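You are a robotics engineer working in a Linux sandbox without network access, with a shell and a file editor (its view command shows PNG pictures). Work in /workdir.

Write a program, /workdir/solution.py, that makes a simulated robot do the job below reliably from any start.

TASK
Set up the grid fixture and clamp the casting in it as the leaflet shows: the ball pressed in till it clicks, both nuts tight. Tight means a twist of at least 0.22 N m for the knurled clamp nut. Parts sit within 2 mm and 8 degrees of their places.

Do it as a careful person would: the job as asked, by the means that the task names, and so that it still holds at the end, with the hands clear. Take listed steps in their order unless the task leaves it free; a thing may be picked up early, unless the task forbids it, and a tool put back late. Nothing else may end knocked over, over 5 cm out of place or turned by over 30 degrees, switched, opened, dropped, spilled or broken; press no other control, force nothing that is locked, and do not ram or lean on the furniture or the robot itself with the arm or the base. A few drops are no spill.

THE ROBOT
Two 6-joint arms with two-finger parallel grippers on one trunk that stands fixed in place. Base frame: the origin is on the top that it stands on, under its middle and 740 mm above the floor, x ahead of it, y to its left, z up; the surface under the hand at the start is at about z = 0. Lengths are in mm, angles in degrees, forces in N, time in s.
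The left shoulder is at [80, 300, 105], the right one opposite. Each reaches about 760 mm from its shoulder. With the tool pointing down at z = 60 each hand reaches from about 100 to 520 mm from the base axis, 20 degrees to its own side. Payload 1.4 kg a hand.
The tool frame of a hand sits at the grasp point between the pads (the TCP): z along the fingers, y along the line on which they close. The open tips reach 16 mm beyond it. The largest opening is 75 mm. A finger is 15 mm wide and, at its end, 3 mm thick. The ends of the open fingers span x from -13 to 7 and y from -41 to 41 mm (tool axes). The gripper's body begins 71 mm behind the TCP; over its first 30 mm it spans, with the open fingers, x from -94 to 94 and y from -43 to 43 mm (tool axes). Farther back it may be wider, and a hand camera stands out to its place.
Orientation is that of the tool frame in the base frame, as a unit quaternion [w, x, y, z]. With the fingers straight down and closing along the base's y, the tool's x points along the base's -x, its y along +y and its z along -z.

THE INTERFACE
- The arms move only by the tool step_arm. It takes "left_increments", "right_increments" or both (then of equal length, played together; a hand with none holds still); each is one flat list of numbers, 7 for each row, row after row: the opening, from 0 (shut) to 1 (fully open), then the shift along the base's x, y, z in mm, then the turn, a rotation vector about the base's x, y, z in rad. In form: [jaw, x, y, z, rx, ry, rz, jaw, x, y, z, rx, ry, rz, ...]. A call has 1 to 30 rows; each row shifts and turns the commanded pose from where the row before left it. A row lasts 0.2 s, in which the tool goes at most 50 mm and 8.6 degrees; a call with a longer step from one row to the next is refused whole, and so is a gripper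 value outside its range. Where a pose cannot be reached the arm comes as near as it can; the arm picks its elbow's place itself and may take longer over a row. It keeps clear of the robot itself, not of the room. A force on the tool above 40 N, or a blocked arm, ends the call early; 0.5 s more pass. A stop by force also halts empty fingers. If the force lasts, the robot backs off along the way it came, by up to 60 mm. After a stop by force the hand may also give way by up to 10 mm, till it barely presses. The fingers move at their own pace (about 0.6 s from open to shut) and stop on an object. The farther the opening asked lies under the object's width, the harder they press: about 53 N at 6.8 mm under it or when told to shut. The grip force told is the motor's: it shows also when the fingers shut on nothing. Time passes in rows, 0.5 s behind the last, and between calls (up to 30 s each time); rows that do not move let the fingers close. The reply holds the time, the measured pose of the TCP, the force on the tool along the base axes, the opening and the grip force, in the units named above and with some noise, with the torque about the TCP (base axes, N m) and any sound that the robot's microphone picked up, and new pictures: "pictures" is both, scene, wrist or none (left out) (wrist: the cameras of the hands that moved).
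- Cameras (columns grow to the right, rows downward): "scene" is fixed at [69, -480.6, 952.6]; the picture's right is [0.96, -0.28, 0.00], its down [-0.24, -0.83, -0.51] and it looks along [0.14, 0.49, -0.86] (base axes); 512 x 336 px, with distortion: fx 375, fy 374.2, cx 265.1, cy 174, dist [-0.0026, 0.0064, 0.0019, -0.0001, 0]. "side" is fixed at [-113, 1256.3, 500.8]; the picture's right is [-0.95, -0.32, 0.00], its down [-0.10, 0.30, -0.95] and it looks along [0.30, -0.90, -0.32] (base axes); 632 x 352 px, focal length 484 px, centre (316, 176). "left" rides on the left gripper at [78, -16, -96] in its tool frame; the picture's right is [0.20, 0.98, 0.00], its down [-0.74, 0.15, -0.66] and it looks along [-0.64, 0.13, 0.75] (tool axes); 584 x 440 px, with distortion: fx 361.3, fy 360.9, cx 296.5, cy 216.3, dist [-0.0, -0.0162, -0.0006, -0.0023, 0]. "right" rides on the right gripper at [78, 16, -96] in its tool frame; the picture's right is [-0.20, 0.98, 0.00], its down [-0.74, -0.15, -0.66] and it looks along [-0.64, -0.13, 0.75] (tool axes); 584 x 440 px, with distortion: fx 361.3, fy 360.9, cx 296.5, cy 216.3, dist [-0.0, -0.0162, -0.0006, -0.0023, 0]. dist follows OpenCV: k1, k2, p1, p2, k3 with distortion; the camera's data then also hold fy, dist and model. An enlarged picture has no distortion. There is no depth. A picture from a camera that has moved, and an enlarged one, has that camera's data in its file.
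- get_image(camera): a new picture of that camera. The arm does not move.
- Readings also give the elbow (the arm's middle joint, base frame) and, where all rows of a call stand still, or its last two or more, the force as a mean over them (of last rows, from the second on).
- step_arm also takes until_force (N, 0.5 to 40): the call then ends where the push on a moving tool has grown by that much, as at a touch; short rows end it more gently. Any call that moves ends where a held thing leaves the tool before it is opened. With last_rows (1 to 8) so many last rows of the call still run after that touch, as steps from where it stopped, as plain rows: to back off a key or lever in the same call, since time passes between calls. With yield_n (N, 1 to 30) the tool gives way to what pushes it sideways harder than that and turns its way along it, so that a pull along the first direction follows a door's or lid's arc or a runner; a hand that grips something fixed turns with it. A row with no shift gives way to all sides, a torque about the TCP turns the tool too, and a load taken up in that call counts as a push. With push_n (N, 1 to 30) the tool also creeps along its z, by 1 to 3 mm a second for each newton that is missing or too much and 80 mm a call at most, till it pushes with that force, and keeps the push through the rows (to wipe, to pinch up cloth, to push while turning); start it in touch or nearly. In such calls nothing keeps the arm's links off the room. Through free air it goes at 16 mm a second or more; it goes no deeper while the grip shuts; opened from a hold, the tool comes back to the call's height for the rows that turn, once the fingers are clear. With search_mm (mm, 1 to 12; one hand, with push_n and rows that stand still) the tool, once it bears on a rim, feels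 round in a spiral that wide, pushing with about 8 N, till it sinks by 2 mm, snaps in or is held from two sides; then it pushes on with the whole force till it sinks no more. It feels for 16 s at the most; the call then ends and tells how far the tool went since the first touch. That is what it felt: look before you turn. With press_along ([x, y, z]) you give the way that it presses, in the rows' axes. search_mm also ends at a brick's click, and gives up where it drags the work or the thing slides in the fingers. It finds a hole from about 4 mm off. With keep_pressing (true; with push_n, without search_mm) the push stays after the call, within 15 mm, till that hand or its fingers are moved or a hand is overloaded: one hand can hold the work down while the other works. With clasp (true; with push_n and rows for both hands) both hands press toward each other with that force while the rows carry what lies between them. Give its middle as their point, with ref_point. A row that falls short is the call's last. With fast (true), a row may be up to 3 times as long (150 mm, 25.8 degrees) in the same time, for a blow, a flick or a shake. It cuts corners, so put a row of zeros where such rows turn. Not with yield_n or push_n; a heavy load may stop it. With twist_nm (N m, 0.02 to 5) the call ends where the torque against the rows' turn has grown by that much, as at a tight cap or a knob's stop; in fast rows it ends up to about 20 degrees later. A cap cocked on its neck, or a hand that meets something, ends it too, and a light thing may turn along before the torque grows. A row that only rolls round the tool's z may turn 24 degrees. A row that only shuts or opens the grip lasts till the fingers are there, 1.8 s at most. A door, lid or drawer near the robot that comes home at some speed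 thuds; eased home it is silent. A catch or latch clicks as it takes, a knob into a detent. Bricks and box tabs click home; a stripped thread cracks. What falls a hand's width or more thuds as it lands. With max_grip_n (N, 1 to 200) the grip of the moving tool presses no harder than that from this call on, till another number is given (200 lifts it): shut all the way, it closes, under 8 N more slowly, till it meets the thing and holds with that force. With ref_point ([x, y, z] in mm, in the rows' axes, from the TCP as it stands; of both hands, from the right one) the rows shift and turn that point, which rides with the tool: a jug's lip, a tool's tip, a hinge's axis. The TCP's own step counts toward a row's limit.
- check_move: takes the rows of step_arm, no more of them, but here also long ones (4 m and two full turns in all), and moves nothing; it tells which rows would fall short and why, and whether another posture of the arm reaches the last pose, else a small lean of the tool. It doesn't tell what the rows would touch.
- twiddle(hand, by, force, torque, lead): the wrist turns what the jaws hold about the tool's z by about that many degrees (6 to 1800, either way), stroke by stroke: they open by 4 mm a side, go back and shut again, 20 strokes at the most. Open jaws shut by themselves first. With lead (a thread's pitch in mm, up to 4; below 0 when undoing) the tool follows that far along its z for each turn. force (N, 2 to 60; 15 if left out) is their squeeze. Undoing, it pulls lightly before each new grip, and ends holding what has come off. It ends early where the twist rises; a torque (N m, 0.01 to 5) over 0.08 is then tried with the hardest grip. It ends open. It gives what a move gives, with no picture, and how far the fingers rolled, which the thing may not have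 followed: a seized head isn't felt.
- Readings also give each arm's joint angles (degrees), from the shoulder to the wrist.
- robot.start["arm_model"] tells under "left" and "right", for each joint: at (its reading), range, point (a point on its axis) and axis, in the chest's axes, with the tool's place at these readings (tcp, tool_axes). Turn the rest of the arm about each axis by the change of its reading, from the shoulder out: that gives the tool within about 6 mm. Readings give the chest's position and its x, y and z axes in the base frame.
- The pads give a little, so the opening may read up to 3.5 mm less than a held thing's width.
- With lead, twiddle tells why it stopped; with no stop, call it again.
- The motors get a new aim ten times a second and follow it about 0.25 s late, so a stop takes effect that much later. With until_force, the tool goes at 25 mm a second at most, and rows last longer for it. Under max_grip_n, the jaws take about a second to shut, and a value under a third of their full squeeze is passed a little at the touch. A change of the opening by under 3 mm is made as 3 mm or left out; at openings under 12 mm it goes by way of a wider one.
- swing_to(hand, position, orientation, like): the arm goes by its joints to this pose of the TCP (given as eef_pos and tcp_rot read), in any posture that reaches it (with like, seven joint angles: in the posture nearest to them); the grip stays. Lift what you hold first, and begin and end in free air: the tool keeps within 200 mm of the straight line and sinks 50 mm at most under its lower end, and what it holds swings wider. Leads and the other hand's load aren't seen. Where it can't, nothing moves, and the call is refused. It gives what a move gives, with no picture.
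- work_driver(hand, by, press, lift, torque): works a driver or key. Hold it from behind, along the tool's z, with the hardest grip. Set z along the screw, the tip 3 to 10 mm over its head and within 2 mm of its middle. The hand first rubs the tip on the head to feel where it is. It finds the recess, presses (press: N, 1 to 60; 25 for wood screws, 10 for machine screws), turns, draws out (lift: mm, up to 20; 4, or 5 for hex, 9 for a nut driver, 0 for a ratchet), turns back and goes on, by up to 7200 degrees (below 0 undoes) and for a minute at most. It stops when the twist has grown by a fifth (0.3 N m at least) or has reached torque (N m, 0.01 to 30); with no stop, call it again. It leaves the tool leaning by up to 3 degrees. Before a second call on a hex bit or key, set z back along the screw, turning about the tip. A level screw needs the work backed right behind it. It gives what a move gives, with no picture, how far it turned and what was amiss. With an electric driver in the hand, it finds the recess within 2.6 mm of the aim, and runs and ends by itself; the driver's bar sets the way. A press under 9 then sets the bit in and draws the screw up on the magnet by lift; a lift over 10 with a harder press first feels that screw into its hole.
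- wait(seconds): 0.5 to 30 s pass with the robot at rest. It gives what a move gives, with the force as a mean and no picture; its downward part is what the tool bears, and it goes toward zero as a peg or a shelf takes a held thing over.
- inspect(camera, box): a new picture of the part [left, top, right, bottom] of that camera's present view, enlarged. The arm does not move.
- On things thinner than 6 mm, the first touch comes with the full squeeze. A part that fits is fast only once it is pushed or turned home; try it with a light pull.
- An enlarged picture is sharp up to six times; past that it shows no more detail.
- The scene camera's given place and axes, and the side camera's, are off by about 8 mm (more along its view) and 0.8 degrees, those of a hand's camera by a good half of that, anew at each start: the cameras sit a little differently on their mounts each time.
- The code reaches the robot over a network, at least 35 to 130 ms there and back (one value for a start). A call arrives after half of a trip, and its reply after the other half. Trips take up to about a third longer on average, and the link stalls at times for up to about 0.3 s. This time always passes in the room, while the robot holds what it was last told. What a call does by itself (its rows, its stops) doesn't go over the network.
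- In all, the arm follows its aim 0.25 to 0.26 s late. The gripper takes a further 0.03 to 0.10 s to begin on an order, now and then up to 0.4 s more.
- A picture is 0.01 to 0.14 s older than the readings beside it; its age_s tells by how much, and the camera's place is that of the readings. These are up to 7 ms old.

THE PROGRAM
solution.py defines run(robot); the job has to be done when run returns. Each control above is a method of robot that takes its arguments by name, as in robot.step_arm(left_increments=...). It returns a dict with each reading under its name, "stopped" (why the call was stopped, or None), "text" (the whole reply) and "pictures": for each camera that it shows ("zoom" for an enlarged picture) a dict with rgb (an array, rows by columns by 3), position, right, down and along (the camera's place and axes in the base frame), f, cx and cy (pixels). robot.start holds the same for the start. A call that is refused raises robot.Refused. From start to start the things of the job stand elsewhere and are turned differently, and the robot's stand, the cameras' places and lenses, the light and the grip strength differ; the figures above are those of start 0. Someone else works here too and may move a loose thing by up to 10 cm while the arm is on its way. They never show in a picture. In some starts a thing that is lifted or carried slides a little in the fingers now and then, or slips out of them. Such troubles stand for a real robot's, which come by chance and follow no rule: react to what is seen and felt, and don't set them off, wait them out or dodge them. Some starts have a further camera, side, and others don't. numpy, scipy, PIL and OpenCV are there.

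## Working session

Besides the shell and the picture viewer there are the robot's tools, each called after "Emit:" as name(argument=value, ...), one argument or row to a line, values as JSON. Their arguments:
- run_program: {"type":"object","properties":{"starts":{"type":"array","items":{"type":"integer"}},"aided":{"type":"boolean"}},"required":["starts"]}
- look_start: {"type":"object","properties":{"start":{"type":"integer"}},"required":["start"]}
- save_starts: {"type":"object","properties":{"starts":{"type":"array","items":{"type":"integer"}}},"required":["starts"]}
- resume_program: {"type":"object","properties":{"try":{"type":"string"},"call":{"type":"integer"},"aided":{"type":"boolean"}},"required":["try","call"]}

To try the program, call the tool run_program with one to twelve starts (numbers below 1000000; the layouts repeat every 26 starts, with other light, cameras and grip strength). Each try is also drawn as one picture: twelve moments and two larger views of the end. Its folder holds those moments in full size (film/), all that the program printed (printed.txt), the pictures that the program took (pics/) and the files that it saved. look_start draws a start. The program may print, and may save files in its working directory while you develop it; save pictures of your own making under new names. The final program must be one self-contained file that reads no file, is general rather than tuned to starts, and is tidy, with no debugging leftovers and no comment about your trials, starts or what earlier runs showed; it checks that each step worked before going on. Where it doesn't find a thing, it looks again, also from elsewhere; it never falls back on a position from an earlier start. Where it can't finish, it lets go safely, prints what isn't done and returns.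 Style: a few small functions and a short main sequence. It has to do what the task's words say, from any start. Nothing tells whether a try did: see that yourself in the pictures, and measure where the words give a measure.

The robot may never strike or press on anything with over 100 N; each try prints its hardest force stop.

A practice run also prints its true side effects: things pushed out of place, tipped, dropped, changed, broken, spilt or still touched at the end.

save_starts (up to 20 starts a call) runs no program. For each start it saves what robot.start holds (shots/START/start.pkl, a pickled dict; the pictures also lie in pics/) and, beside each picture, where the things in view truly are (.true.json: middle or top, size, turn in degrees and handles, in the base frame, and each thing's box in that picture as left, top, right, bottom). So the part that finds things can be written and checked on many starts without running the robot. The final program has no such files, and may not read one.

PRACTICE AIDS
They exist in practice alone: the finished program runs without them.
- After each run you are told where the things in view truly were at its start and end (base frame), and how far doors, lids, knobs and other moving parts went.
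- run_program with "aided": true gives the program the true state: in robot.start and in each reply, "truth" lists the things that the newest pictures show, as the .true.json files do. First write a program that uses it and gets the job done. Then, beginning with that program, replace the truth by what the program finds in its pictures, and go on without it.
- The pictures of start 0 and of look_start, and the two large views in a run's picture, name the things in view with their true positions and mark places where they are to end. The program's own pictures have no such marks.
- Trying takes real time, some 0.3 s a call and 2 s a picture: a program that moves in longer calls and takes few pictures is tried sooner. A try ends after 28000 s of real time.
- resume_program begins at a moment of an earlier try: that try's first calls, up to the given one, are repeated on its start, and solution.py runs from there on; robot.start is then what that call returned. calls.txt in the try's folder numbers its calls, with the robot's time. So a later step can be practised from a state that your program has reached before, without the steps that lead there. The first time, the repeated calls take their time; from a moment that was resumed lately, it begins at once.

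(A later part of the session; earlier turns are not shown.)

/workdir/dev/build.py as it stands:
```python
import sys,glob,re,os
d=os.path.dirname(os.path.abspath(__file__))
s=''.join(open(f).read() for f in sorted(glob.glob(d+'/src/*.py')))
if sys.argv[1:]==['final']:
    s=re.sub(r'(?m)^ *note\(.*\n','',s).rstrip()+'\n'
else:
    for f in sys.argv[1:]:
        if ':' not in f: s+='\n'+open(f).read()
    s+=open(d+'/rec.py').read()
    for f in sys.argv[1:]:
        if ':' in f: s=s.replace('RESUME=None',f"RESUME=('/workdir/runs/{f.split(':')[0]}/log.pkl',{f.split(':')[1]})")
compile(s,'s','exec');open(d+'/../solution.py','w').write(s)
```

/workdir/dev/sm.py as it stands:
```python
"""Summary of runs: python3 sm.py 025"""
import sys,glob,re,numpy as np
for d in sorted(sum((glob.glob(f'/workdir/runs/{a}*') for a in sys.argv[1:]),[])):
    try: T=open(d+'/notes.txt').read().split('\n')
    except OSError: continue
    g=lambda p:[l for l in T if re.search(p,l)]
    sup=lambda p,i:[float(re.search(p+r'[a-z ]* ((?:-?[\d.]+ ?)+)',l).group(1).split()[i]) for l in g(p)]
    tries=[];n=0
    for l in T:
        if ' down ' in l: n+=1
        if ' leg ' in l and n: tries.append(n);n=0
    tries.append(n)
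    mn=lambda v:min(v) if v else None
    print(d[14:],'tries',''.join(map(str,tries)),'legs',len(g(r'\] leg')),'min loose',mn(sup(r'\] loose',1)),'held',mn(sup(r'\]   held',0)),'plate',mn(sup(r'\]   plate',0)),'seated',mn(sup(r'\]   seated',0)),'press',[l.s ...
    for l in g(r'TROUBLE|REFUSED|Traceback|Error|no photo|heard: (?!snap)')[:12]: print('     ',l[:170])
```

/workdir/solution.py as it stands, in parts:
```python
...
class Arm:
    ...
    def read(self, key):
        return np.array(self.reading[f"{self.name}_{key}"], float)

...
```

Emit:
run_program(
  starts=[106,107,108,109,110,111,112,113,114,115,116,117],
)

```text
start 106: the program ran to its end; ended at 1825 s after 783 calls; force stops 0; side effects: none; picture: runs/054_start106/film.png
truly, at the start (base frame, mm): yellow rest pad middle [447.0, 238.0, 14.0], turned -125.0 degrees; yellow rest pad middle [221.0, -8.0, 14.0], turned 1.0 degrees; yellow rest pad middle [464.0, 90.0, 14.0], turned 46.0 degrees; blue locating pin middle [509.0, -129.0, 21.0], turned -5.0 degrees; blue locating pin middle [354.0, 326.0, 21.0], turned -152.0 degrees; red heel post middle [466.0, 3.0, 22.0], turned -124.0 degrees; red heel post middle [173.0, 236.0, 22.0], turned -24.0 degrees; bearing cover casting middle [153.0, -198.0, 13.0], turned 91.0 degrees; black strap clamp middle [145.0, -421.0, 6.0], turned 176.0 degrees; black strap clamp middle [497.0, -252.0, 6.0], turned -98.0 degrees; green tooling ball middle [519.0, -25.0, 9.0], turned -127.0 degrees; knurled clamp nut middle [527.0, -470.0, 10.0], turned -111.0 degrees; knurled clamp nut middle [277.0, -368.0, 10.0], turned -65.0 degrees; locator block middle [330.0, 160.0, 9.0], turned -90.0 degrees; fixture leaflet middle [663.0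, -63.0, 133.0], turned -91.0 degrees
truly, at the end (base frame, mm): yellow rest pad middle [350.0, -75.0, 22.0], turned 155.0 degrees; yellow rest pad middle [350.0, -195.0, 22.0], turned 6.0 degrees; blue locating pin middle [380.0, -165.0, 29.0], turned -6.0 degrees; red heel post middle [350.0, -255.0, 30.0], turned -104.0 degrees; red heel post middle [350.0, -15.0, 30.0], turned 27.0 degrees; bearing cover casting middle [350.0, -135.0, 49.0], turned -90.0 degrees; black strap clamp middle [350.0, -41.0, 49.0], turned -89.0 degrees; black strap clamp middle [349.0, -229.0, 49.0], turned 90.0 degrees; green tooling ball middle [290.0, -225.0, 32.0], turned -70.0 degrees; knurled clamp nut middle [350.0, -45.0, 65.0], turned -86.0 degrees; knurled clamp nut middle [350.0, -225.0, 65.0], turned -76.0 degrees; planet gear middle [365.0, 802.0, 12.0], turned -90.0 degrees; washer board middle [275.0, 867.0, 8.0], turned -90.0 degrees
The fixture is set up and the casting is clamped.
calls 783 real 1741 cpu 174

start 107: the program ran to its end; ended at 2457 s after 984 calls; force stops 0; side effects: none; picture: runs/054_start107/film.png
truly, at the start (base frame, mm): yellow rest pad middle [472.0, 233.0, 14.0], turned -140.0 degrees; yellow rest pad middle [185.0, 307.0, 14.0], turned 146.0 degrees; yellow rest pad middle [485.0, 170.0, 14.0], turned 110.0 degrees; blue locating pin middle [377.0, -221.0, 21.0], turned 149.0 degrees; blue locating pin middle [161.0, 109.0, 21.0], turned 82.0 degrees; red heel post middle [116.0, -28.0, 22.0], turned -171.0 degrees; red heel post middle [234.0, -12.0, 22.0], turned 41.0 degrees; bearing cover casting middle [339.0, -402.0, 13.0], turned -174.0 degrees; black strap clamp middle [302.0, -245.0, 6.0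], turned 56.0 degrees; black strap clamp middle [119.0, -116.0, 6.0], turned 101.0 degrees; green tooling ball middle [428.0, 137.0, 9.0], turned 51.0 degrees; knurled clamp nut middle [517.0, -98.0, 10.0], turned 88.0 degrees; knurled clamp nut middle [230.0, -369.0, 10.0], turned -79.0 degrees; locator block middle [330.0, 260.0, 9.0], turned -90.0 degrees; fixture leaflet middle [669.0, -50.0, 133.0], turned -86.0 degrees
truly, at the end (base frame, mm): yellow rest pad middle [320.0, -35.0, 22.0], turned 179.0 degrees; yellow rest pad middle [350.0, -95.0, 22.0], turned 143.0 degrees; yellow rest pad middle [350.0, 25.0, 22.0], turned 39.0 degrees; blue locating pin middle [380.0, -5.0, 29.0], turned -152.0 degrees; blue locating pin middle [380.0, -65.0, 29.0], turned 39.0 degrees; red heel post middle [350.0, 85.0, 30.0], turned -33.0 degrees; red heel post middle [350.0, -155.0, 30.0], turned -111.0 degrees; bearing cover casting middle [350.0, -36.0, 49.0], turned -90.0 degrees; black strap clamp middle [350.0, -129.0, 49.0], turned 90.0 degrees; black strap clamp middle [350.0, 59.0, 49.0], turned -90.0 degrees; green tooling ball middle [290.0, -125.0, 32.0], turned 105.0 degrees; knurled clamp nut middle [350.0, 55.0, 65.0], turned 74.0 degrees; knurled clamp nut middle [350.0, -125.0, 65.0], turned -41.0 degrees; locator block middle [331.0, 259.0, 9.0], turned -90.0 degrees
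The fixture is set up and the casting is clamped.
calls 984 real 2361 cpu 350

start 108: the program ran to its end; ended at 1791 s after 744 calls; force stops 0; side effects: none; picture: runs/054_start108/film.png
truly, at the start (base frame, mm): yellow rest pad middle [240.0, -219.0, 14.0], turned 71.0 degrees; yellow rest pad middle [509.0, -11.0, 14.0], turned 167.0 degrees; yellow rest pad middle [503.0, -191.0, 14.0], turned 158.0 degrees; blue locating pin middle [118.0, -120.0, 21.0], turned -120.0 degrees; blue locating pin middle [460.0, 5.0, 21.0], turned 173.0 degrees; red heel post middle [211.0, 32.0, 22.0], turned -167.0 degrees; red heel post middle [226.0, -57.0, 22.0], turned 9.0 degrees; bearing cover casting middle [397.0, -483.0, 13.0], turned 154.0 degrees; black strap clamp middle [156.0, -417.0, 6.0], turned -61.0 degrees; black strap clamp middle [187.0, -607.0, 6.0], turned -73.0 degrees; green tooling ball middle [226.0, -361.0, 9.0], turned 91.0 degrees; knurled clamp nut middle [256.0, -486.0, 10.0], turned -108.0 degrees; knurled clamp nut middle [365.0, -693.0, 10.0], turned 144.0 degrees; locator block middle [330.0, 60.0, 9.0], turned -90.0 degrees; fixture leaflet middle [676.0, -228.0, 133.0], turned -90.0 degrees; planet gear middle [365.0, 702.0, 12.0], turned -90.0 degrees
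truly, at the end (base frame, mm): yellow rest pad middle [320.0, -235.0, 22.0], turned 91.0 degrees; yellow rest pad middle [350.0, -175.0, 22.0], turned -113.0 degrees; yellow rest pad middle [350.0, -295.0, 22.0], turned 64.0 degrees; blue locating pin middle [380.0, -265.0, 29.0], turned 169.0 degrees; blue locating pin middle [380.0, -205.0, 29.0], turned -177.0 degrees; red heel post middle [350.0, -355.0, 30.0], turned 69.0 degrees; bearing cover casting middle [350.0, -235.0, 49.0], turned -90.0 degrees; black strap clamp middle [350.0, -142.0, 49.0], turned -90.0 degrees; black strap clamp middle [349.0, -329.0, 49.0], turned 90.0 degrees; green tooling ball middle [290.0, -325.0, 32.0], turned -98.0 degrees; knurled clamp nut middle [350.0, -325.0, 65.0], turned -107.0 degrees; knurled clamp nut middle [350.0, -145.0, 65.0], turned -170.0 degrees; planet gear middle [365.0, 702.0, 12.0], turned -90.0 degrees
The fixture is set up and the casting is clamped.
calls 744 real 1959 cpu 240

start 109: the program ran to its end; ended at 1870 s after 790 calls; force stops 0; side effects: none; picture: runs/054_start109/film.png
truly, at the start (base frame, mm): yellow rest pad middle [463.0, 328.0, 14.0], turned -111.0 degrees; yellow rest pad middle [260.0, 368.0, 14.0], turned -136.0 degrees; yellow rest pad middle [231.0, 169.0, 14.0], turned -97.0 degrees; blue locating pin middle [290.0, 153.0, 21.0], turned 146.0 degrees; blue locating pin middle [209.0, 86.0, 21.0], turned -6.0 degrees; red heel post middle [441.0, 182.0, 22.0], turned -159.0 degrees; red heel post middle [298.0, 423.0, 22.0], turned 173.0 degrees; bearing cover casting middle [453.0, -356.0, 13.0], turned -67.0 degrees; black strap clamp middle [244.0, -339.0, 6.0], turned 38.0 degrees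; black strap clamp middle [136.0, -33.0, 6.0], turned -51.0 degrees; green tooling ball middle [507.0, 26.0, 9.0], turned 65.0 degrees; knurled clamp nut middle [99.0, -129.0, 10.0], turned 128.0 degrees; knurled clamp nut middle [179.0, -421.0, 10.0], turned 36.0 degrees; locator block middle [349.0, 284.0, 9.0], turned -95.0 degrees; fixture leaflet middle [656.0, -37.0, 133.0], turned -93.0 degrees
truly, at the end (base frame, mm): yellow rest pad middle [350.0, 25.0, 22.0], turned 178.0 degrees; yellow rest pad middle [350.0, -95.0, 22.0], turned -55.0 degrees; yellow rest pad middle [320.0, -35.0, 22.0], turned -108.0 degrees; blue locating pin middle [380.0, -65.0, 29.0], turned 135.0 degrees; blue locating pin middle [380.0, -5.0, 29.0], turned -37.0 degrees; red heel post middle [350.0, -155.0, 30.0], turned 129.0 degrees; red heel post middle [350.0, 85.0, 30.0], turned -148.0 degrees; bearing cover casting middle [350.0, -35.0, 49.0], turned -90.0 degrees; black strap clamp middle [350.0, -129.0, 49.0], turned 90.0 degrees; black strap clamp middle [350.0, 58.0, 49.0], turned -89.0 degrees; green tooling ball middle [290.0, -125.0, 32.0], turned 151.0 degrees; knurled clamp nut middle [350.0, 55.0, 65.0], turned 89.0 degrees; knurled clamp nut middle [350.0, -125.0, 65.0], turned 110.0 degrees; locator block middle [349.0, 284.0, 9.0], turned -95.0 degrees
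The fixture is set up and the casting is clamped.
calls 790 real 1906 cpu 213

start 110: the program ran to its end; ended at 1900 s after 797 calls; force stops 0; side effects: none; picture: runs/054_start110/film.png
truly, at the start (base frame, mm): yellow rest pad middle [115.0, 25.0, 14.0], turned 105.0 degrees; yellow rest pad middle [210.0, 81.0, 14.0], turned 104.0 degrees; yellow rest pad middle [205.0, -70.0, 14.0], turned 7.0 degrees; blue locating pin middle [146.0, 80.0, 21.0], turned 37.0 degrees; blue locating pin middle [426.0, 121.0, 21.0], turned 119.0 degrees; red heel post middle [462.0, -11.0, 22.0], turned -168.0 degrees; red heel post middle [221.0, 238.0, 22.0], turned -98.0 degrees; bearing cover casting middle [197.0, -370.0, 13.0], turned -105.0 degrees; black strap clamp middle [106.0, -495.0, 6.0], turned -175.0 degrees; black strap clamp middle [209.0, -203.0, 6.0], turned -43.0 degrees; green tooling ball middle [330.0, 48.0, 9.0], turned 96.0 degrees; knurled clamp nut middle [404.0, -348.0, 10.0], turned 114.0 degrees; knurled clamp nut middle [387.0, -565.0, 10.0], turned 5.0 degrees; locator block middle [330.0, 160.0, 9.0], turned -90.0 degrees; fixture leaflet middle [622.0, -118.0, 133.0], turned -85.0 degrees
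truly, at the end (base frame, mm): yellow rest pad middle [350.0, -75.0, 22.0], turned -16.0 degrees; yellow rest pad middle [350.0, -195.0, 22.0], turned 102.0 degrees; yellow rest pad middle [320.0, -135.0, 22.0], turned -25.0 degrees; blue locating pin middle [380.0, -165.0, 29.0], turned -25.0 degrees; blue locating pin middle [380.0, -105.0, 29.0], turned 98.0 degrees; red heel post middle [350.0, -255.0, 30.0], turned 81.0 degrees; red heel post middle [350.0, -15.0, 30.0], turned -19.0 degrees; bearing cover casting middle [350.0, -136.0, 49.0], turned -90.0 degrees; black strap clamp middle [350.0, -229.0, 49.0], turned 90.0 degrees; black strap clamp middle [350.0, -42.0, 49.0], turned -90.0 degrees; green tooling ball middle [290.0, -225.0, 32.0], turned 101.0 degrees; knurled clamp nut middle [350.0, -225.0, 65.0], turned 100.0 degrees; knurled clamp nut middle [350.0, -45.0, 65.0], turned 49.0 degrees; planet gear middle [365.0, 802.0, 12.0], turned -90.0 degrees; washer board middle [275.0, 867.0, 8.0], turned -90.0 degrees
The fixture is set up and the casting is clamped.
calls 797 real 1912 cpu 187

start 111: the program ran to its end; ended at 1884 s after 809 calls; force stops 0; side effects: none; picture: runs/054_start111/film.png
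truly, at the start (base frame, mm): yellow rest pad middle [469.0, 143.0, 14.0], turned 71.0 degrees; yellow rest pad middle [409.0, 134.0, 14.0], turned 24.0 degrees; yellow rest pad middle [319.0, 118.0, 14.0], turned -35.0 degrees; blue locating pin middle [495.0, -87.0, 21.0], turned 31.0 degrees; blue locating pin middle [141.0, 263.0, 21.0], turned 179.0 degrees; red heel post middle [300.0, 469.0, 22.0], turned -80.0 degrees; red heel post middle [236.0, 208.0, 22.0], turned 109.0 degrees; bearing cover casting middle [413.0, -330.0, 13.0], turned -46.0 degrees; black strap clamp middle [427.0, -213.0, 6.0], turned -164.0 degrees; black strap clamp middle [277.0, -392.0, 6.0], turned 148.0 degrees; green tooling ball middle [173.0, 71.0, 9.0], turned 159.0 degrees; knurled clamp nut middle [158.0, -285.0, 10.0], turned -110.0 degrees; knurled clamp nut middle [206.0, -130.0, 10.0], turned -50.0 degrees; locator block middle [330.0, 260.0, 9.0], turned -90.0 degrees; fixture leaflet middle [626.0, -63.0, 133.0], turned -88.0 degrees
truly, at the end (base frame, mm): yellow rest pad middle [320.0, -35.0, 22.0], turned 21.0 degrees; blue locating pin middle [380.0, -65.0, 29.0], turned 1.0 degrees; blue locating pin middle [380.0, -5.0, 29.0], turned 69.0 degrees; red heel post middle [350.0, 85.0, 30.0], turned -60.0 degrees; red heel post middle [350.0, -155.0, 30.0], turned 128.0 degrees; bearing cover casting middle [350.0, -35.0, 49.0], turned -91.0 degrees; black strap clamp middle [350.0, -129.0, 49.0], turned 90.0 degrees; black strap clamp middle [350.0, 58.0, 49.0], turned -90.0 degrees; green tooling ball middle [290.0, -125.0, 32.0], turned -82.0 degrees; knurled clamp nut middle [350.0, 55.0, 65.0], turned 61.0 degrees; knurled clamp nut middle [350.0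, -125.0, 65.0], turned -80.0 degrees; locator block middle [330.0, 260.0, 9.0], turned -90.0 degrees
The fixture is set up and the casting is clamped.
calls 809 real 1832 cpu 190

start 112: the program ran to its end; ended at 1903 s after 813 calls; force stops 0; side effects: none; picture: runs/054_start112/film.png
truly, at the start (base frame, mm): yellow rest pad middle [398.0, 94.0, 14.0], turned -166.0 degrees; yellow rest pad middle [264.0, 100.0, 14.0], turned 110.0 degrees; yellow rest pad middle [248.0, -133.0, 14.0], turned 88.0 degrees; blue locating pin middle [41.0, -98.0, 21.0], turned -10.0 degrees; blue locating pin middle [383.0, 177.0, 21.0], turned 78.0 degrees; red heel post middle [227.0, 250.0, 22.0], turned -120.0 degrees; red heel post middle [302.0, 123.0, 22.0], turned -133.0 degrees; bearing cover casting middle [509.0, -496.0, 13.0], turned 164.0 degrees; black strap clamp middle [602.0, -342.0, 6.0], turned 87.0 degrees; black strap clamp middle [398.0, -346.0, 6.0], turned -1.0 degrees; green tooling ball middle [520.0, -37.0, 9.0], turned -68.0 degrees; knurled clamp nut middle [300.0, -285.0, 10.0], turned 61.0 degrees; knurled clamp nut middle [568.0, -112.0, 10.0], turned -40.0 degrees; locator block middle [191.0, 64.0, 9.0], turned -45.0 degrees; fixture leaflet middle [694.0, -7.0, 133.0], turned -49.0 degrees
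truly, at the end (base frame, mm): yellow rest pad middle [371.0, -88.0, 22.0], turned 179.0 degrees; yellow rest pad middle [456.0, -173.0, 22.0], turned 15.0 degrees; yellow rest pad middle [392.0, -152.0, 22.0], turned 73.0 degrees; blue locating pin middle [456.0, -131.0, 29.0], turned -154.0 degrees; blue locating pin middle [414.0, -88.0, 29.0], turned 76.0 degrees; red heel post middle [329.0, -46.0, 30.0], turned -175.0 degrees; red heel post middle [498.0, -216.0, 30.0], turned 123.0 degrees; bearing cover casting middle [414.0, -131.0, 49.0], turned -45.0 degrees; black strap clamp middle [480.0, -197.0, 49.0], turned 135.0 degrees; black strap clamp middle [347.0, -65.0, 49.0], turned -45.0 degrees; green tooling ball middle [435.0, -237.0, 32.0], turned -179.0 degrees; knurled clamp nut middle [350.0, -67.0, 65.0], turned 57.0 degrees; knurled clamp nut middle [477.0, -194.0, 65.0], turned -83.0 degrees
The fixture is set up and the casting is clamped.
calls 813 real 1869 cpu 185

start 113: the program ran to its end; ended at 1844 s after 773 calls; force stops 0; side effects: none; picture: runs/054_start113/film.png
truly, at the start (base frame, mm): yellow rest pad middle [150.0, 188.0, 14.0], turned -152.0 degrees; yellow rest pad middle [247.0, 261.0, 14.0], turned -22.0 degrees; yellow rest pad middle [534.0, 288.0, 14.0], turned -131.0 degrees; blue locating pin middle [93.0, 138.0, 21.0], turned 50.0 degrees; blue locating pin middle [411.0, 252.0, 21.0], turned 127.0 degrees; red heel post middle [523.0, 138.0, 22.0], turned 69.0 degrees; red heel post middle [232.0, -30.0, 22.0], turned 30.0 degrees; bearing cover casting middle [388.0, -197.0, 13.0], turned 72.0 degrees; black strap clamp middle [434.0, -333.0, 6.0], turned -171.0 degrees; black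 strap clamp middle [173.0, 51.0, 6.0], turned 99.0 degrees; green tooling ball middle [456.0, 49.0, 9.0], turned 16.0 degrees; knurled clamp nut middle [125.0, -65.0, 10.0], turned 91.0 degrees; knurled clamp nut middle [519.0, -176.0, 10.0], turned -41.0 degrees; locator block middle [330.0, 360.0, 9.0], turned -90.0 degrees; fixture leaflet middle [669.0, -2.0, 133.0], turned -93.0 degrees
truly, at the end (base frame, mm): yellow rest pad middle [320.0, 65.0, 22.0], turned -64.0 degrees; yellow rest pad middle [350.0, 5.0, 22.0], turned 178.0 degrees; blue locating pin middle [380.0, 95.0, 29.0], turned 69.0 degrees; blue locating pin middle [380.0, 35.0, 29.0], turned 96.0 degrees; red heel post middle [350.0, 185.0, 30.0], turned 37.0 degrees; red heel post middle [350.0, -55.0, 30.0], turned 38.0 degrees; bearing cover casting middle [350.0, 65.0, 49.0], turned -90.0 degrees; black strap clamp middle [351.0, 158.0, 49.0], turned -89.0 degrees; black strap clamp middle [349.0, -29.0, 49.0], turned 90.0 degrees; green tooling ball middle [290.0, -25.0, 32.0], turned 173.0 degrees; knurled clamp nut middle [350.0, 155.0, 65.0], turned 113.0 degrees; knurled clamp nut middle [350.0, -25.0, 65.0], turned -97.0 degrees; locator block middle [330.0, 360.0, 9.0], turned -90.0 degrees
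The fixture is set up and the casting is clamped.
calls 773 real 1831 cpu 176

start 114: the program ran to its end; ended at 2197 s after 880 calls; force stops 0; side effects: none; picture: runs/054_start114/film.png
truly, at the start (base frame, mm): yellow rest pad middle [444.0, 167.0, 14.0], turned -23.0 degrees; yellow rest pad middle [244.0, 369.0, 14.0], turned -118.0 degrees; yellow rest pad middle [250.0, 178.0, 14.0], turned 68.0 degrees; blue locating pin middle [203.0, -14.0, 21.0], turned -59.0 degrees; blue locating pin middle [332.0, 412.0, 21.0], turned 144.0 degrees; red heel post middle [191.0, 281.0, 22.0], turned -85.0 degrees; red heel post middle [144.0, 249.0, 22.0], turned -113.0 degrees; bearing cover casting middle [455.0, -269.0, 13.0], turned -94.0 degrees; black strap clamp middle [304.0, -400.0, 6.0], turned -23.0 degrees; black strap clamp middle [499.0, 36.0, 6.0], turned 117.0 degrees; knurled clamp nut middle [240.0, -236.0, 10.0], turned -29.0 degrees; knurled clamp nut middle [350.0, -248.0, 10.0], turned -28.0 degrees; locator block middle [330.0, 260.0, 9.0], turned -90.0 degrees; fixture leaflet middle [667.0, -62.0, 133.0], turned -92.0 degrees
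truly, at the end (base frame, mm): yellow rest pad middle [350.0, 25.0, 22.0], turned 131.0 degrees; yellow rest pad middle [350.0, -95.0, 22.0], turned -23.0 degrees; blue locating pin middle [380.0, -65.0, 29.0], turned -79.0 degrees; blue locating pin middle [380.0, -5.0, 29.0], turned 79.0 degrees; red heel post middle [350.0, 85.0, 30.0], turned -56.0 degrees; red heel post middle [350.0, -155.0, 30.0], turned -134.0 degrees; bearing cover casting middle [349.0, -36.0, 49.0], turned -90.0 degrees; black strap clamp middle [350.0, -129.0, 49.0], turned 90.0 degrees; black strap clamp middle [351.0, 59.0, 49.0], turned -90.0 degrees; green tooling ball middle [290.0, -125.0, 32.0], turned -179.0 degrees; knurled clamp nut middle [350.0, 55.0, 65.0], turned -9.0 degrees; knurled clamp nut middle [350.0, -125.0, 65.0], turned -46.0 degrees; locator block middle [330.0, 260.0, 9.0], turned -90.0 degrees
The fixture is set up and the casting is clamped.
calls 880 real 2103 cpu 269

start 115: the program ran to its end; ended at 1953 s after 821 calls; force stops 0; side effects: none; picture: runs/054_start115/film.png
truly, at the start (base frame, mm): yellow rest pad middle [493.0, 54.0, 14.0], turned -49.0 degrees; yellow rest pad middle [244.0, 76.0, 14.0], turned 173.0 degrees; yellow rest pad middle [216.0, -123.0, 14.0], turned 137.0 degrees; blue locating pin middle [426.0, 231.0, 21.0], turned -156.0 degrees; blue locating pin middle [191.0, 37.0, 21.0], turned -135.0 degrees; red heel post middle [116.0, 147.0, 22.0], turned 31.0 degrees; red heel post middle [457.0, 123.0, 22.0], turned 140.0 degrees; bearing cover casting middle [415.0, -347.0, 13.0], turned 71.0 degrees; black strap clamp middle [294.0, -361.0, 6.0], turned -67.0 degrees; black strap clamp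 middle [251.0, -474.0, 6.0], turned 125.0 degrees; green tooling ball middle [134.0, 14.0, 9.0], turned 66.0 degrees; knurled clamp nut middle [341.0, -500.0, 10.0], turned 70.0 degrees; knurled clamp nut middle [503.0, -469.0, 10.0], turned 117.0 degrees; locator block middle [330.0, 210.0, 9.0], turned -90.0 degrees; fixture leaflet middle [656.0, -40.0, 133.0], turned -82.0 degrees
truly, at the end (base frame, mm): yellow rest pad middle [350.0, -145.0, 22.0], turned -137.0 degrees; yellow rest pad middle [350.0, -25.0, 22.0], turned 142.0 degrees; yellow rest pad middle [320.0, -85.0, 22.0], turned 126.0 degrees; blue locating pin middle [380.0, -55.0, 29.0], turned 164.0 degrees; red heel post middle [350.0, 35.0, 30.0], turned 161.0 degrees; red heel post middle [350.0, -205.0, 30.0], turned 139.0 degrees; bearing cover casting middle [350.0, -86.0, 49.0], turned -90.0 degrees; black strap clamp middle [349.0, -178.0, 49.0], turned 91.0 degrees; black strap clamp middle [350.0, 8.0, 49.0], turned -89.0 degrees; green tooling ball middle [290.0, -175.0, 32.0], turned 77.0 degrees; knurled clamp nut middle [350.0, -175.0, 65.0], turned 93.0 degrees; knurled clamp nut middle [350.0, 5.0, 65.0], turned 144.0 degrees; locator block middle [330.0, 210.0, 9.0], turned -90.0 degrees
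The fixture is set up and the casting is clamped.
calls 821 real 1932 cpu 212

start 116: the program ran to its end; ended at 1937 s after 808 calls; force stops 0; side effects: none; picture: runs/054_start116/film.png
truly, at the start (base frame, mm): yellow rest pad middle [428.0, 147.0, 14.0], turned 31.0 degrees; yellow rest pad middle [177.0, -89.0, 14.0], turned 174.0 degrees; yellow rest pad middle [209.0, 49.0, 14.0], turned 28.0 degrees; blue locating pin middle [211.0, -188.0, 21.0], turned -17.0 degrees; blue locating pin middle [468.0, 18.0, 21.0], turned -49.0 degrees; red heel post middle [204.0, -147.0, 22.0], turned 52.0 degrees; red heel post middle [437.0, 247.0, 22.0], turned 9.0 degrees; bearing cover casting middle [420.0, -398.0, 13.0], turned 150.0 degrees; black strap clamp middle [257.0, -445.0, 6.0], turned -169.0 degrees; black strap clamp middle [381.0, -574.0, 6.0], turned 8.0 degrees; green tooling ball middle [330.0, 30.0, 9.0], turned 175.0 degrees; knurled clamp nut middle [112.0, -492.0, 10.0], turned 115.0 degrees; knurled clamp nut middle [278.0, -339.0, 10.0], turned 108.0 degrees; locator block middle [330.0, 160.0, 9.0], turned -90.0 degrees; fixture leaflet middle [636.0, -79.0, 133.0], turned -102.0 degrees
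truly, at the end (base frame, mm): yellow rest pad middle [350.0, -75.0, 22.0], turned -2.0 degrees; yellow rest pad middle [350.0, -195.0, 22.0], turned 36.0 degrees; yellow rest pad middle [320.0, -135.0, 22.0], turned 16.0 degrees; blue locating pin middle [380.0, -165.0, 29.0], turned 60.0 degrees; blue locating pin middle [380.0, -105.0, 29.0], turned -56.0 degrees; red heel post middle [350.0, -15.0, 30.0], turned 79.0 degrees; red heel post middle [350.0, -255.0, 30.0], turned -34.0 degrees; bearing cover casting middle [350.0, -135.0, 49.0], turned -90.0 degrees; black strap clamp middle [350.0, -42.0, 49.0], turned -89.0 degrees; black strap clamp middle [350.0, -229.0, 49.0], turned 90.0 degrees; green tooling ball middle [290.0, -225.0, 32.0], turned -64.0 degrees; knurled clamp nut middle [350.0, -45.0, 65.0], turned 179.0 degrees; knurled clamp nut middle [350.0, -225.0, 65.0], turned 93.0 degrees; planet gear middle [365.0, 802.0, 12.0], turned -90.0 degrees; washer board middle [275.0, 867.0, 8.0], turned -90.0 degrees
The fixture is set up and the casting is clamped.
calls 808 real 1980 cpu 242

start 117: the program ran to its end; ended at 1874 s after 789 calls; force stops 0; side effects: none; picture: runs/054_start117/film.png
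truly, at the start (base frame, mm): yellow rest pad middle [212.0, 583.0, 14.0], turned 131.0 degrees; yellow rest pad middle [169.0, 219.0, 14.0], turned -115.0 degrees; yellow rest pad middle [479.0, 468.0, 14.0], turned 125.0 degrees; blue locating pin middle [567.0, 512.0, 21.0], turned 6.0 degrees; blue locating pin middle [236.0, 411.0, 21.0], turned 99.0 degrees; red heel post middle [501.0, 268.0, 22.0], turned 54.0 degrees; red heel post middle [441.0, 225.0, 22.0], turned 70.0 degrees; bearing cover casting middle [152.0, 101.0, 13.0], turned 150.0 degrees; black strap clamp middle [497.0, 151.0, 6.0], turned 49.0 degrees; black strap clamp middle [178.0, -48.0, 6.0], turned 31.0 degrees; green tooling ball middle [467.0, 386.0, 9.0], turned -83.0 degrees; knurled clamp nut middle [290.0, -185.0, 10.0], turned -63.0 degrees; knurled clamp nut middle [430.0, -115.0, 10.0], turned 136.0 degrees; locator block middle [330.0, 460.0, 9.0], turned -90.0 degrees
truly, at the end (base frame, mm): yellow rest pad middle [320.0, 165.0, 22.0], turned 41.0 degrees; yellow rest pad middle [350.0, 225.0, 22.0], turned -177.0 degrees; yellow rest pad middle [350.0, 105.0, 22.0], turned -38.0 degrees; blue locating pin middle [380.0, 135.0, 29.0], turned -65.0 degrees; blue locating pin middle [380.0, 195.0, 29.0], turned 48.0 degrees; red heel post middle [350.0, 45.0, 30.0], turned -28.0 degrees; red heel post middle [350.0, 285.0, 30.0], turned 129.0 degrees; bearing cover casting middle [350.0, 165.0, 49.0], turned -90.0 degrees; black strap clamp middle [349.0, 71.0, 49.0], turned 90.0 degrees; black strap clamp middle [351.0, 259.0, 49.0], turned -90.0 degrees; green tooling ball middle [290.0, 75.0, 32.0], turned -139.0 degrees; knurled clamp nut middle [350.0, 255.0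, 65.0], turned -38.0 degrees; knurled clamp nut middle [350.0, 75.0, 65.0], turned 118.0 degrees; locator block middle [330.0, 460.0, 9.0], turned -90.0 degrees
The fixture is set up and the casting is clamped.
calls 789 real 1812 cpu 176
```

```bash
cd /workdir/dev && cp -r src src_v14; for s in $(seq 106 117); do python3 sm.py 054_start$s 2>&1 | cut -c1-200 | head -14; done; for s in $(seq 106 117); do echo -n "$s seated: "; grep "seated" ../runs/054_start$s/notes.txt | grep -v nut | awk '{printf "%s ",$6}' ; echo; done | head -12
```

```text
054_start106 tries 1111111111111 legs 14 min loose 0.53 held 0.44 plate 0.92 seated 0.69 press ['15.0'] stock 13
054_start107 tries 12191111511111 legs 20 min loose 0.56 held 0.6 plate 0.85 seated 0.58 press ['15.0'] stock 13
      [195 380] TROUBLE the left arm: stopped in row 7 (left hand): the held thing left the tool; the commanded pose is now the measured one
      [436 1104] TROUBLE the left arm: stopped in row 4 (left hand): the held thing left the tool; the commanded pose is now the measured one
      [548 1410] TROUBLE the right arm: stopped in row 4 (right hand): the held thing left the tool; the commanded pose is now the measured one
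054_start108 tries 1111111111111 legs 15 min loose 0.66 held 0.63 plate 0.8 seated 0.69 press ['15.0'] stock 13
      [132 239] TROUBLE the right arm: stopped in row 6 (right hand): the held thing left the tool; the commanded pose is now the measured one
054_start109 tries 1111111111111 legs 15 min loose 0.54 held 0.52 plate 0.83 seated 0.63 press ['17.5'] stock 13
054_start110 tries 1211241111211 legs 15 min loose 0.0 held 0.5 plate 0.96 seated 0.73 press ['15.0'] stock 13
      [455 0] TROUBLE the strap clamp is no longer where it was
054_start111 tries 1111111111111 legs 14 min loose 0.54 held 0.47 plate 0.98 seated 0.64 press ['15.0'] stock 12
054_start112 tries 1111111111111 legs 14 min loose 0.63 held 0.55 plate 0.0 seated 0.0 press ['17.5'] stock 13
054_start113 tries 1115111111112 legs 14 min loose 0.7 held 0.59 plate 0.78 seated 0.63 press ['17.5'] stock 13
054_start114 tries 2252511161111 legs 16 min loose 0.56 held 0.53 plate 0.98 seated 0.69 press ['15.0'] stock 13
      [358 846] TROUBLE the left arm: stopped in row 4 (left hand): the held thing left the tool; the commanded pose is now the measured one
054_start115 tries 1111111111111 legs 15 min loose 0.6 held 0.63 plate 0.89 seated 0.63 press ['15.0'] stock 13
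054_start116 tries 1111111111111 legs 16 min loose 0.62 held 0.62 plate 0.75 seated 0.62 press ['15.0'] stock 13
      [154 286] TROUBLE the right arm: the fingers missed the rest pad
      [226 498] TROUBLE the left arm: stopped in row 4 (left hand): the held thing left the tool; the commanded pose is now the measured one
054_start117 tries 1111111115111 legs 15 min loose 0.05 held 0.45 plate 0.95 seated 0.66 press ['15.0'] stock 13
      [207 0] TROUBLE the rest pad is no longer where it was
106 seated: 0.81 0.88 0.9 0.74 0.84 0.84 0.83 0.77 0.69 277 0.92 0.89 
107 seated: 0.87 0.9 0.85 0.76 0.7 0.67 0.85 0.58 0.78 412 0.93 0.81 
108 seated: 0.98 0.8 0.84 0.78 0.73 0.81 0.73 0.81 0.69 393 0.91 0.91 
109 seated: 0.83 0.79 0.97 0.77 0.8 0.75 0.67 0.63 0.72 408 0.96 0.85 
110 seated: 0.88 0.82 0.89 0.81 0.79 0.87 0.75 0.84 0.73 385 0.99 0.91 
111 seated: 0.83 0.8 0.85 0.72 0.79 0.84 0.69 0.75 0.64 420 0.9 0.9 
112 seated: 0.84 0.84 0.88 0.72 0.71 0.74 0.66 0.65 0.71 0 385 0.79 0.95 
113 seated: 0.81 0.81 0.81 0.73 0.79 0.7 0.76 0.63 0.72 353 0.85 0.9 
114 seated: 0.84 0.82 0.81 0.73 0.78 0.78 0.81 0.77 0.69 399 0.94 0.76 
115 seated: 0.84 0.82 0.87 0.82 0.82 0.77 0.63 0.71 0.69 395 0.92 0.9 
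116 seated: 0.83 0.91 0.76 0.79 0.74 0.8 0.87 0.62 0.71 386 0.92 0.91 
117 seated: 0.82 0.84 0.8 0.77 0.76 0.67 0.73 0.76 0.66 411 0.91 0.81 
```

```bash
cd /workdir/dev && grep -v check_move ../runs/054_start107/notes.txt | grep "leg\|TROUBLE\|at grip\|loose\|seated [^c]" | cut -c1-170 | head -70
```

```text
[155 0] leg rest pad 18.0 left from [482.63 219.14  20.9 ] 1 tilt 10 to [322.03 -43.31  22.  ] 1 tilt 10 span 22
[162 0] loose rest pad 0.7 0.91 [-0.41  0.04 -1.75  0.    0.    0.  ]
[164 308]   at grip 40 [ 1.58  2.02 -3.14 -0.11 -0.16  0.26] [-1.8  0.8 -0.2]
[181 0]   seated rest pad 0.87 258 [-0.21 -0.52  0.85 -0.14  0.15 -0.  ] [0.87 0.87 0.87 0.22]
[183 0] leg rest pad 19.0 left from [194.97 306.2   20.99] 1 tilt 5 to [353.89  15.72  22.  ] 1 tilt 5 span 22
[189 0] loose rest pad 0.74 0.86 [ 2.77 -0.8   0.23 -0.01  0.01  0.  ]
[191 374]   at grip 32 [-0.4   0.55 -0.51  0.02  0.17  0.09] [ 2.1 -0.5  1.2]
[195 380] TROUBLE the left arm: stopped in row 7 (left hand): the held thing left the tool; the commanded pose is now the measured one
[204 0] leg rest pad 20.0 left from [494.21 157.92  20.97] 1 tilt 10 to [353.89  15.72  22.  ] 1 tilt 10 span 22
[212 0] loose rest pad 0.72 0.88 [-0.8  -0.45 -1.93 -0.01 -0.01 -0.  ]
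[214 433]   at grip 40 [ 1.46 -0.32  0.96 -0.15 -0.71 -0.02] [-1.5  0.1 -1. ]
[231 0]   seated rest pad 0.9 171 [-0.31 -0.05  0.5  -0.21 -0.33  0.  ] [0.9  0.9  0.91 0.19]
[235 0] leg rest pad 216.0 left from [278.79 341.97  10.55] 0 tilt 39 to [ 198.34 -159.5    11.  ] 0 tilt 35 span 22
[240 0] loose rest pad 0 0.83 [ 3.19 -1.06  0.58 -1.53 -0.36  0.19]
[241 531]   at grip 28 [ 0.13  1.09  1.34  0.17 -0.53 -0.26] [-0.3 -0.1  1. ]
[255 0] leg rest pad 47.0 right from [ 198.12 -166.5    11.  ] 0 tilt 36 to [ 350.14 -104.22   22.  ] 1 tilt 55 span 22
[260 0] loose rest pad 0.8 0.73 [-1.73  1.14  0.13 -2.23  0.07  0.61]
[262 586]   at grip 32 [-0.68  0.96  0.76 -0.01  0.03  0.24] [-0.7 -1.3 -0.1]
[315 0]   seated rest pad 0.85 106 [-0.46  0.11  0.41  0.09  0.75  0.  ] [0.85 0.85 0.34 0.38]
[317 0] leg locating pin 18.0 right from [169.62 104.07  20.71] 1 tilt 5 to [381.06 -75.17  22.  ] 1 tilt 5 span 18
[322 0] loose locating pin 0.76 0.89 [-2.54  2.54  0.17  0.01  0.   -0.  ]
[325 812]   at grip 28 [-0.05  0.29 -1.54  0.12 -0.18 -0.14] [ 0.9 -0.8 -0.2]
[342 0]   seated locating pin 0.76 205 [ 0.54 -0.66  0.79 -0.52 -0.4   0.  ] [0.76 0.76 0.35 0.3 ]
[342 0] leg locating pin 19.0 right from [ 373.67 -230.87   20.59] 1 tilt 5 to [382.93 -15.2   22.  ] 1 tilt 5 span 18
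[348 0] loose locating pin 0.74 0.75 [ 0.52 -1.38 -0.07 -0.01 -0.02  0.  ]
[349 871]   at grip 36 [-1.42  1.47  0.5   0.29  0.09  0.15] [-1.3 -0.8  0.4]
[365 0]   seated locating pin 0.7 184 [ 0.35 -0.36  0.66 -0.4  -0.41  0.  ] [0.7  0.7  0.75 0.29]
[369 0] leg heel post 19.0 left from [117.58 -29.55  20.31] 1 tilt 0 to [355.76  75.69  22.  ] 1 tilt 0 span 18
[374 0] loose heel post 0.74 0.71 [ 0.66 -0.55 -1.69 -0.01 -0.03 -0.  ]
[376 941]   at grip 28 [ 0.63 -0.42  2.56 -0.43 -0.19 -0.15] [ 0.3  0.5 -0.3]
[391 0]   seated heel post 0.67 200 [ 0.57 -0.18  0.29 -0.05 -0.77 -0.01] [0.67 0.67 0.4  0.28]
[391 0] leg heel post 19.0 right from [237.06 -17.53  20.84] 1 tilt 5 to [ 348.27 -164.19   22.  ] 1 tilt 5 span 18
[399 0] loose heel post 0.77 0.7 [-1.17  0.43 -0.96  0.02  0.    0.  ]
[400 1003]   at grip 36 [ 0.31 -1.33  1.22 -0.22 -0.22  0.11] [-0.5 -1.8 -1.6]
[415 0]   seated heel post 0.85 256 [-0.65 -0.2   0.35 -0.13  0.95 -0.  ] [0.85 0.85 0.78 0.29]
[415 0] leg tooling ball 54.0 left from [432.68 123.67   8.45] 0 tilt 37 to [ 289.23 -132.33   22.  ] 1 tilt 55 span 18
[422 0] loose tooling ball 0 0.78 [-2.7  -0.81 -2.85  0.71 -0.6  -1.3 ]
[424 0] leg tooling ball 60.0 left from [430.1  122.76   5.71] 0 tilt 1 to [142.74 142.38   9.  ] 0 tilt 0 span 18
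[430 0] loose tooling ball 0.81 0.7 [ 2.63  2.01 -1.86  0.03 -0.03  0.33]
[432 1100]   at grip 26 [ 1.67 -0.6   1.99 -0.26 -0.84 -0.1 ] [-0.2  0.7  1.1]
[436 1104] TROUBLE the left arm: stopped in row 4 (left hand): the held thing left the tool; the commanded pose is now the measured one
[444 0] leg tooling ball 59.0 left from [471.15 227.37   8.71] 0 tilt 4 to [142.74 142.38   9.  ] 0 tilt 5 span 18
[449 0] loose tooling ball 0 0.56 [ 5.49  0.38 -2.79  1.7   1.87  0.36]
[450 1157]   at grip 32 [-0.5  -0.57  2.97  0.03 -0.27 -0.28] [-1.7  0.8 -0.1]
[460 0] leg tooling ball 31.0 left from [147.84 147.17   9.  ] 0 tilt 35 to [ 289.23 -132.33   22.  ] 1 tilt 55 span 18
[466 0] loose tooling ball 0.83 0.85 [-5.17  2.26 -1.71  0.92 -0.98 -1.06]
[468 1193]   at grip 28 [ 0.22 -0.13  1.44 -0.01 -0.13  0.15] [ 0.4 -0.1  0.1]
[496 0]   seated tooling ball 0.58 175 [ 0.21  0.21  1.02 -0.59  0.42  0.  ] [0.58 0.58 0.34 0.25]
[505 0]   seated tooling ball 0.78 182 [ 0.19 -0.03  1.43 -0.06 -0.09 -0.  ] [0.78 0.78 0.8  0.35]
[514 1322] leg casting 20.0 right from [ 331.2  -412.15   16.46] 1 tilt 15 to [352.01 -44.25  36.  ] 1 tilt 15 span 44
[520 0] loose casting 0.65 0.65 [-1.03 -2.7  -0.78  0.03 -0.   -0.2 ]
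[521 1338]   at grip 62 [-0.61  0.65 -0.04  0.15 -0.15 -0.07] [-2.5  1.2  0. ]
[539 0] leg strap clamp 20.0 right from [ 293.7  -257.73    6.46] 1 tilt 0 to [ 349.2 -134.2   43. ] 1 tilt 0 span 24
[545 0] loose strap clamp 0.82 0.83 [ 0.05  0.05 -0.74 -0.01 -0.02 -0.19]
[546 1407]   at grip 48 [ 0.53  0.89  1.15  0.   -0.26 -0.04] [ 0.2 -0.3 -0.2]
[548 1410] TROUBLE the right arm: stopped in row 4 (right hand): the held thing left the tool; the commanded pose is now the measured one
[562 0] leg strap clamp 27.0 right from [ 284.14 -255.92    5.8 ] 1 tilt 25 to [ 349.2 -134.2   43. ] 1 tilt 25 span 24
[567 0] loose strap clamp 0.79 0.79 [ 4.93  0.36  0.48  0.01 -0.01  0.23]
[569 1458]   at grip 44 [ 0.55 -0.36  1.04  0.1   0.01 -0.14] [-1.3  0.5 -0.7]
[587 0]   seated strap clamp 0.93 222 [-0.18 -0.12 -0.37 -0.25  0.07 -0.09] [0.93 0.93 0.55 0.37]
[590 0] leg strap clamp 66.0 right from [ 118.13 -124.08    6.38] 1 tilt 0 to [142.74 142.38   0.  ] 1 tilt 0 span 24
[597 0] loose strap clamp 0.65 0.64 [ 0.58  0.74  0.49  0.    0.   -0.27]
[599 1548]   at grip 44 [ 0.09 -0.54  0.6  -0.17 -0.38  0.34] [-0.1 -1.3 -0.2]
[615 0] leg strap clamp 24.0 left from [132.74 142.69   7.  ] 1 tilt 10 to [354.82  45.71  43.  ] 1 tilt 10 span 24
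[620 0] loose strap clamp 0.77 0.74 [ 1.15  1.5  -0.86  0.   -0.02 -0.3 ]
[622 1598]   at grip 44 [-0.26  1.14  1.22 -0.08 -0.05  0.22] [ 0.3 -1.2 -0.2]
[637 0]   seated strap clamp 0.81 184 [ 0.23 -0.5  -1.27 -0.18 -0.17 -0.23] [0.81 0.81 0.79 0.23]
[641 0] leg clamp nut 18.0 right from [ 219.67 -378.7    13.52] 1 tilt 5 to [ 349.2 -134.2   62. ] 1 tilt 5 span 32
[646 0] loose clamp nut 0.82 0.84 [ 2.89  2.05  0.93 -0.01 -0.01 -0.  ]
[648 1658]   at grip 42 [-0.3   0.13  0.67 -0.19  0.26  0.35] [-0.2 -0.9  0.5]
```

View /workdir/runs/054_start107/film.png

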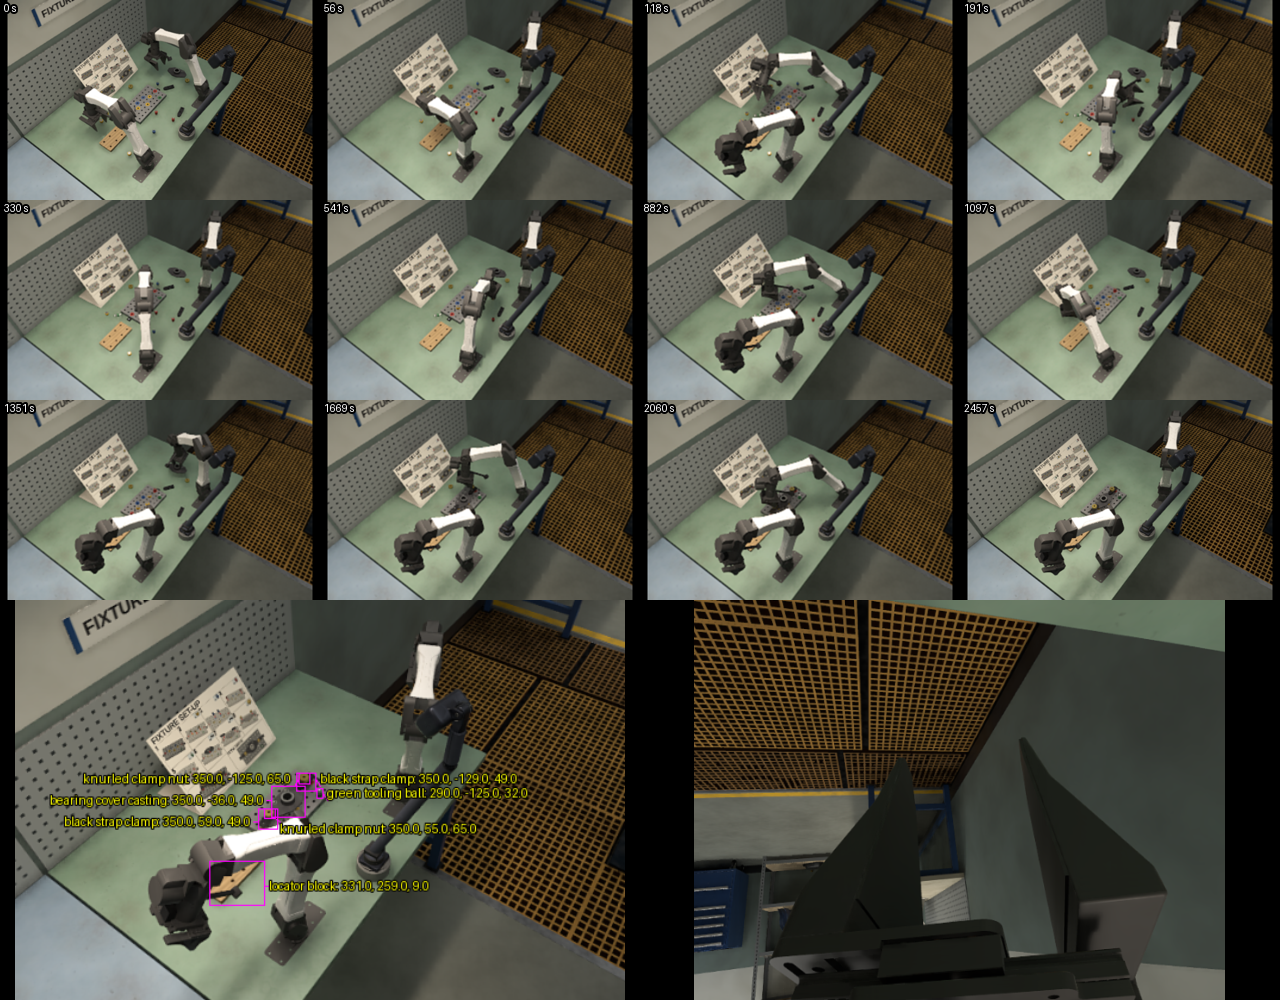

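```bash
cd /workdir/dev && python3 build.py final && awk 'length>120{print FNR": "length}' ../solution.py; grep -n "note(\|tw(\|open(\|pickle\|TODO\|start [0-9]\|trial\| run " ../solution.py; python3 - <<'E'
import ast,re,collections
s=open('/workdir/solution.py').read();t=ast.parse(s)
names=collections.Counter(re.findall(r'[A-Za-z_]\w*',s))
defs=set()
for n in ast.walk(t):
    if isinstance(n,(ast.FunctionDef,ast.ClassDef)): defs.add(n.name)
    if isinstance(n,ast.Name) and isinstance(n.ctx,ast.Store): defs.add(n.id)
    if isinstance(n,ast.Attribute) and isinstance(n.ctx,ast.Store): defs.add(n.attr)
    if isinstance(n,ast.alias): defs.add(n.asname or n.name)
print('once',[d for d in defs if names[d]<2])
for f in ast.walk(t):
    if isinstance(f,ast.FunctionDef):
        st={n.id for n in ast.walk(f) if isinstance(n,ast.Name) and isinstance(n.ctx,ast.Store)}|{a.arg for a in f.args.args}
        ld={n.id for n in ast.walk(f) if isinstance(n,ast.Name) and isinstance(n.ctx,ast.Load)}
        if st-ld-{'_','self'}: print(f.name,st-ld-{'_','self'})
print(sorted([(f.end_lineno-f.lineno,f.name) for f in ast.walk(t) if isinstance(f,ast.FunctionDef)])[-8:])
E
grep -n "#" ../solution.py | grep -v "# ------" | cut -c1-150; grep -n -B3 -A3 "abs(miss :=" ../solution.py; tail -c 300 ../solution.py
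```

```text
130:        """At least how far the hull of the points lies outside; they run along the last axis but one."""
once []
[(20, 'sight_loose'), (21, 'grip_costs'), (21, 'plan_legs'), (22, 'edge_points'), (22, 'fit_pose'), (23, 'take'), (28, 'tighten'), (30, 'find_edges')]
248:    leans: tuple       # the degrees by which it may be tipped over when it rests on the bench
249:    places: list       # its poses on the plate
250:    width: float       # across its axis
251:    grip: tuple        # the point between the fingertips
252:    entry: float       # how far above its place it first meets something
314:    place: np.ndarray = None  # on the plate, once the part is seated
315:    done: bool = False        # seen in its place, and pressed in or tightened if need be
439:    support: float = 0.0       # the share of the model's edges that the picture bears out
441:    weight: np.ndarray = None  # the inverse covariance of a nudge of the pose
505:# An arm's errors: its base (5), joint zeros, joint play, joint sag and camera mount (6 each).
710:STILL = 1e-3  # the slack of what is known not to move
778:        flat = np.interp(unit(picture.eye - guess[:3, 3])[2], [0.35, 0.5], [5, 0])  # then its size tells its distance
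787:DITHER = DEG * np.array([0.5, 1, -1, 1, 0.8, 0.5])  # about the joints' dead bands
788:STIFFNESS = np.array([80, 80, 80, 16, 12, 10])  # of the joints, in N m to a radian
790:SAG = 40.0  # how much higher the motors have to aim under the casting's weight, at most
809:        self.part, self.held, self.snags = None, None, []  # held is the part's pose in the tool frame
1021:        # Until they are seen, the things on the bench and behind it are given ample room.
1342:    grip: np.ndarray     # the tool in the part's frame, before the fingers shut
1343:    release: np.ndarray  # the tool in the target's frame
1345:    place: np.ndarray    # the target in the plate's frame; None for a stopover
1400:SURE = 0.55  # the least support of a part that is truly seen in its place
1486:    if part.support < SURE and part.kind.round:  # a flat part may be perched askew, and is measured when gripped
1522:        arm.settle(arm.over(tool, HOVER), 5)  # makes up for the arm's sag under the weight
1547:    if home and kind is STRAP:  # it may hang on the thread just short of its seat
1605:SEAT, TIGHT, THREAD = -6.7, 0.37, 1.25  # the nut's last offset, the twist as read, and the pitch
1509-        return False
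1510-    arm.opening = opening
1511-    arm.slide(tool, HOVER, 0, shake=1.1)
1512:    if 3 < abs(miss := difference(arm.tool, tool)[2]) < 10:
1513-        arm.glide([raised(tool, -0.7 * miss)], 1.1)
1514-    arm.set_jaws(0)
1515-    cell.parts.remove(part)
)
        print("The fixture is set up and the casting is clamped.")
    except Trouble as trouble:
        print(f"Stopped: {trouble}. Not done:", ", ".join(kind.name for kind in KINDS if not cell.finished(kind)))
    for arm in cell.arms:
        with suppress(Trouble):
            cell.park(arm)
```

```bash
cd /workdir/dev && python3 - <<'E'
import glob,re,numpy as np
mx=[];snap=0;n=0
for f in sorted(glob.glob('/workdir/runs/05[24]_start*/notes.txt')):
    t=open(f).read();n+=1;snap+=('snap' in t or 'click' in t)
    assert 'crack' not in t
    for seg in t.split('stroke ')[1:]:
        v=[float(x) for x in re.findall(r'firm \d+ (-?[\d.]+)',seg)]
        if v: mx.append(max(v))
print(n,snap,len(mx),np.round(np.percentile(mx,[0,10,50,90,100]),2))
print(set(re.findall(r"heard: [^'\]]*",''.join(open(f).read() for f in glob.glob('/workdir/runs/05[24]_start*/notes.txt')))))
E
cp ../solution.py final_v14.py; md5sum ../solution.py
```

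```text
24 24 48 [0.39 0.4  0.43 0.47 0.53]
{'heard: snap'}
1aadb27a9a2f65d4c1f4e43e36c4ca7b  ../solution.py
```

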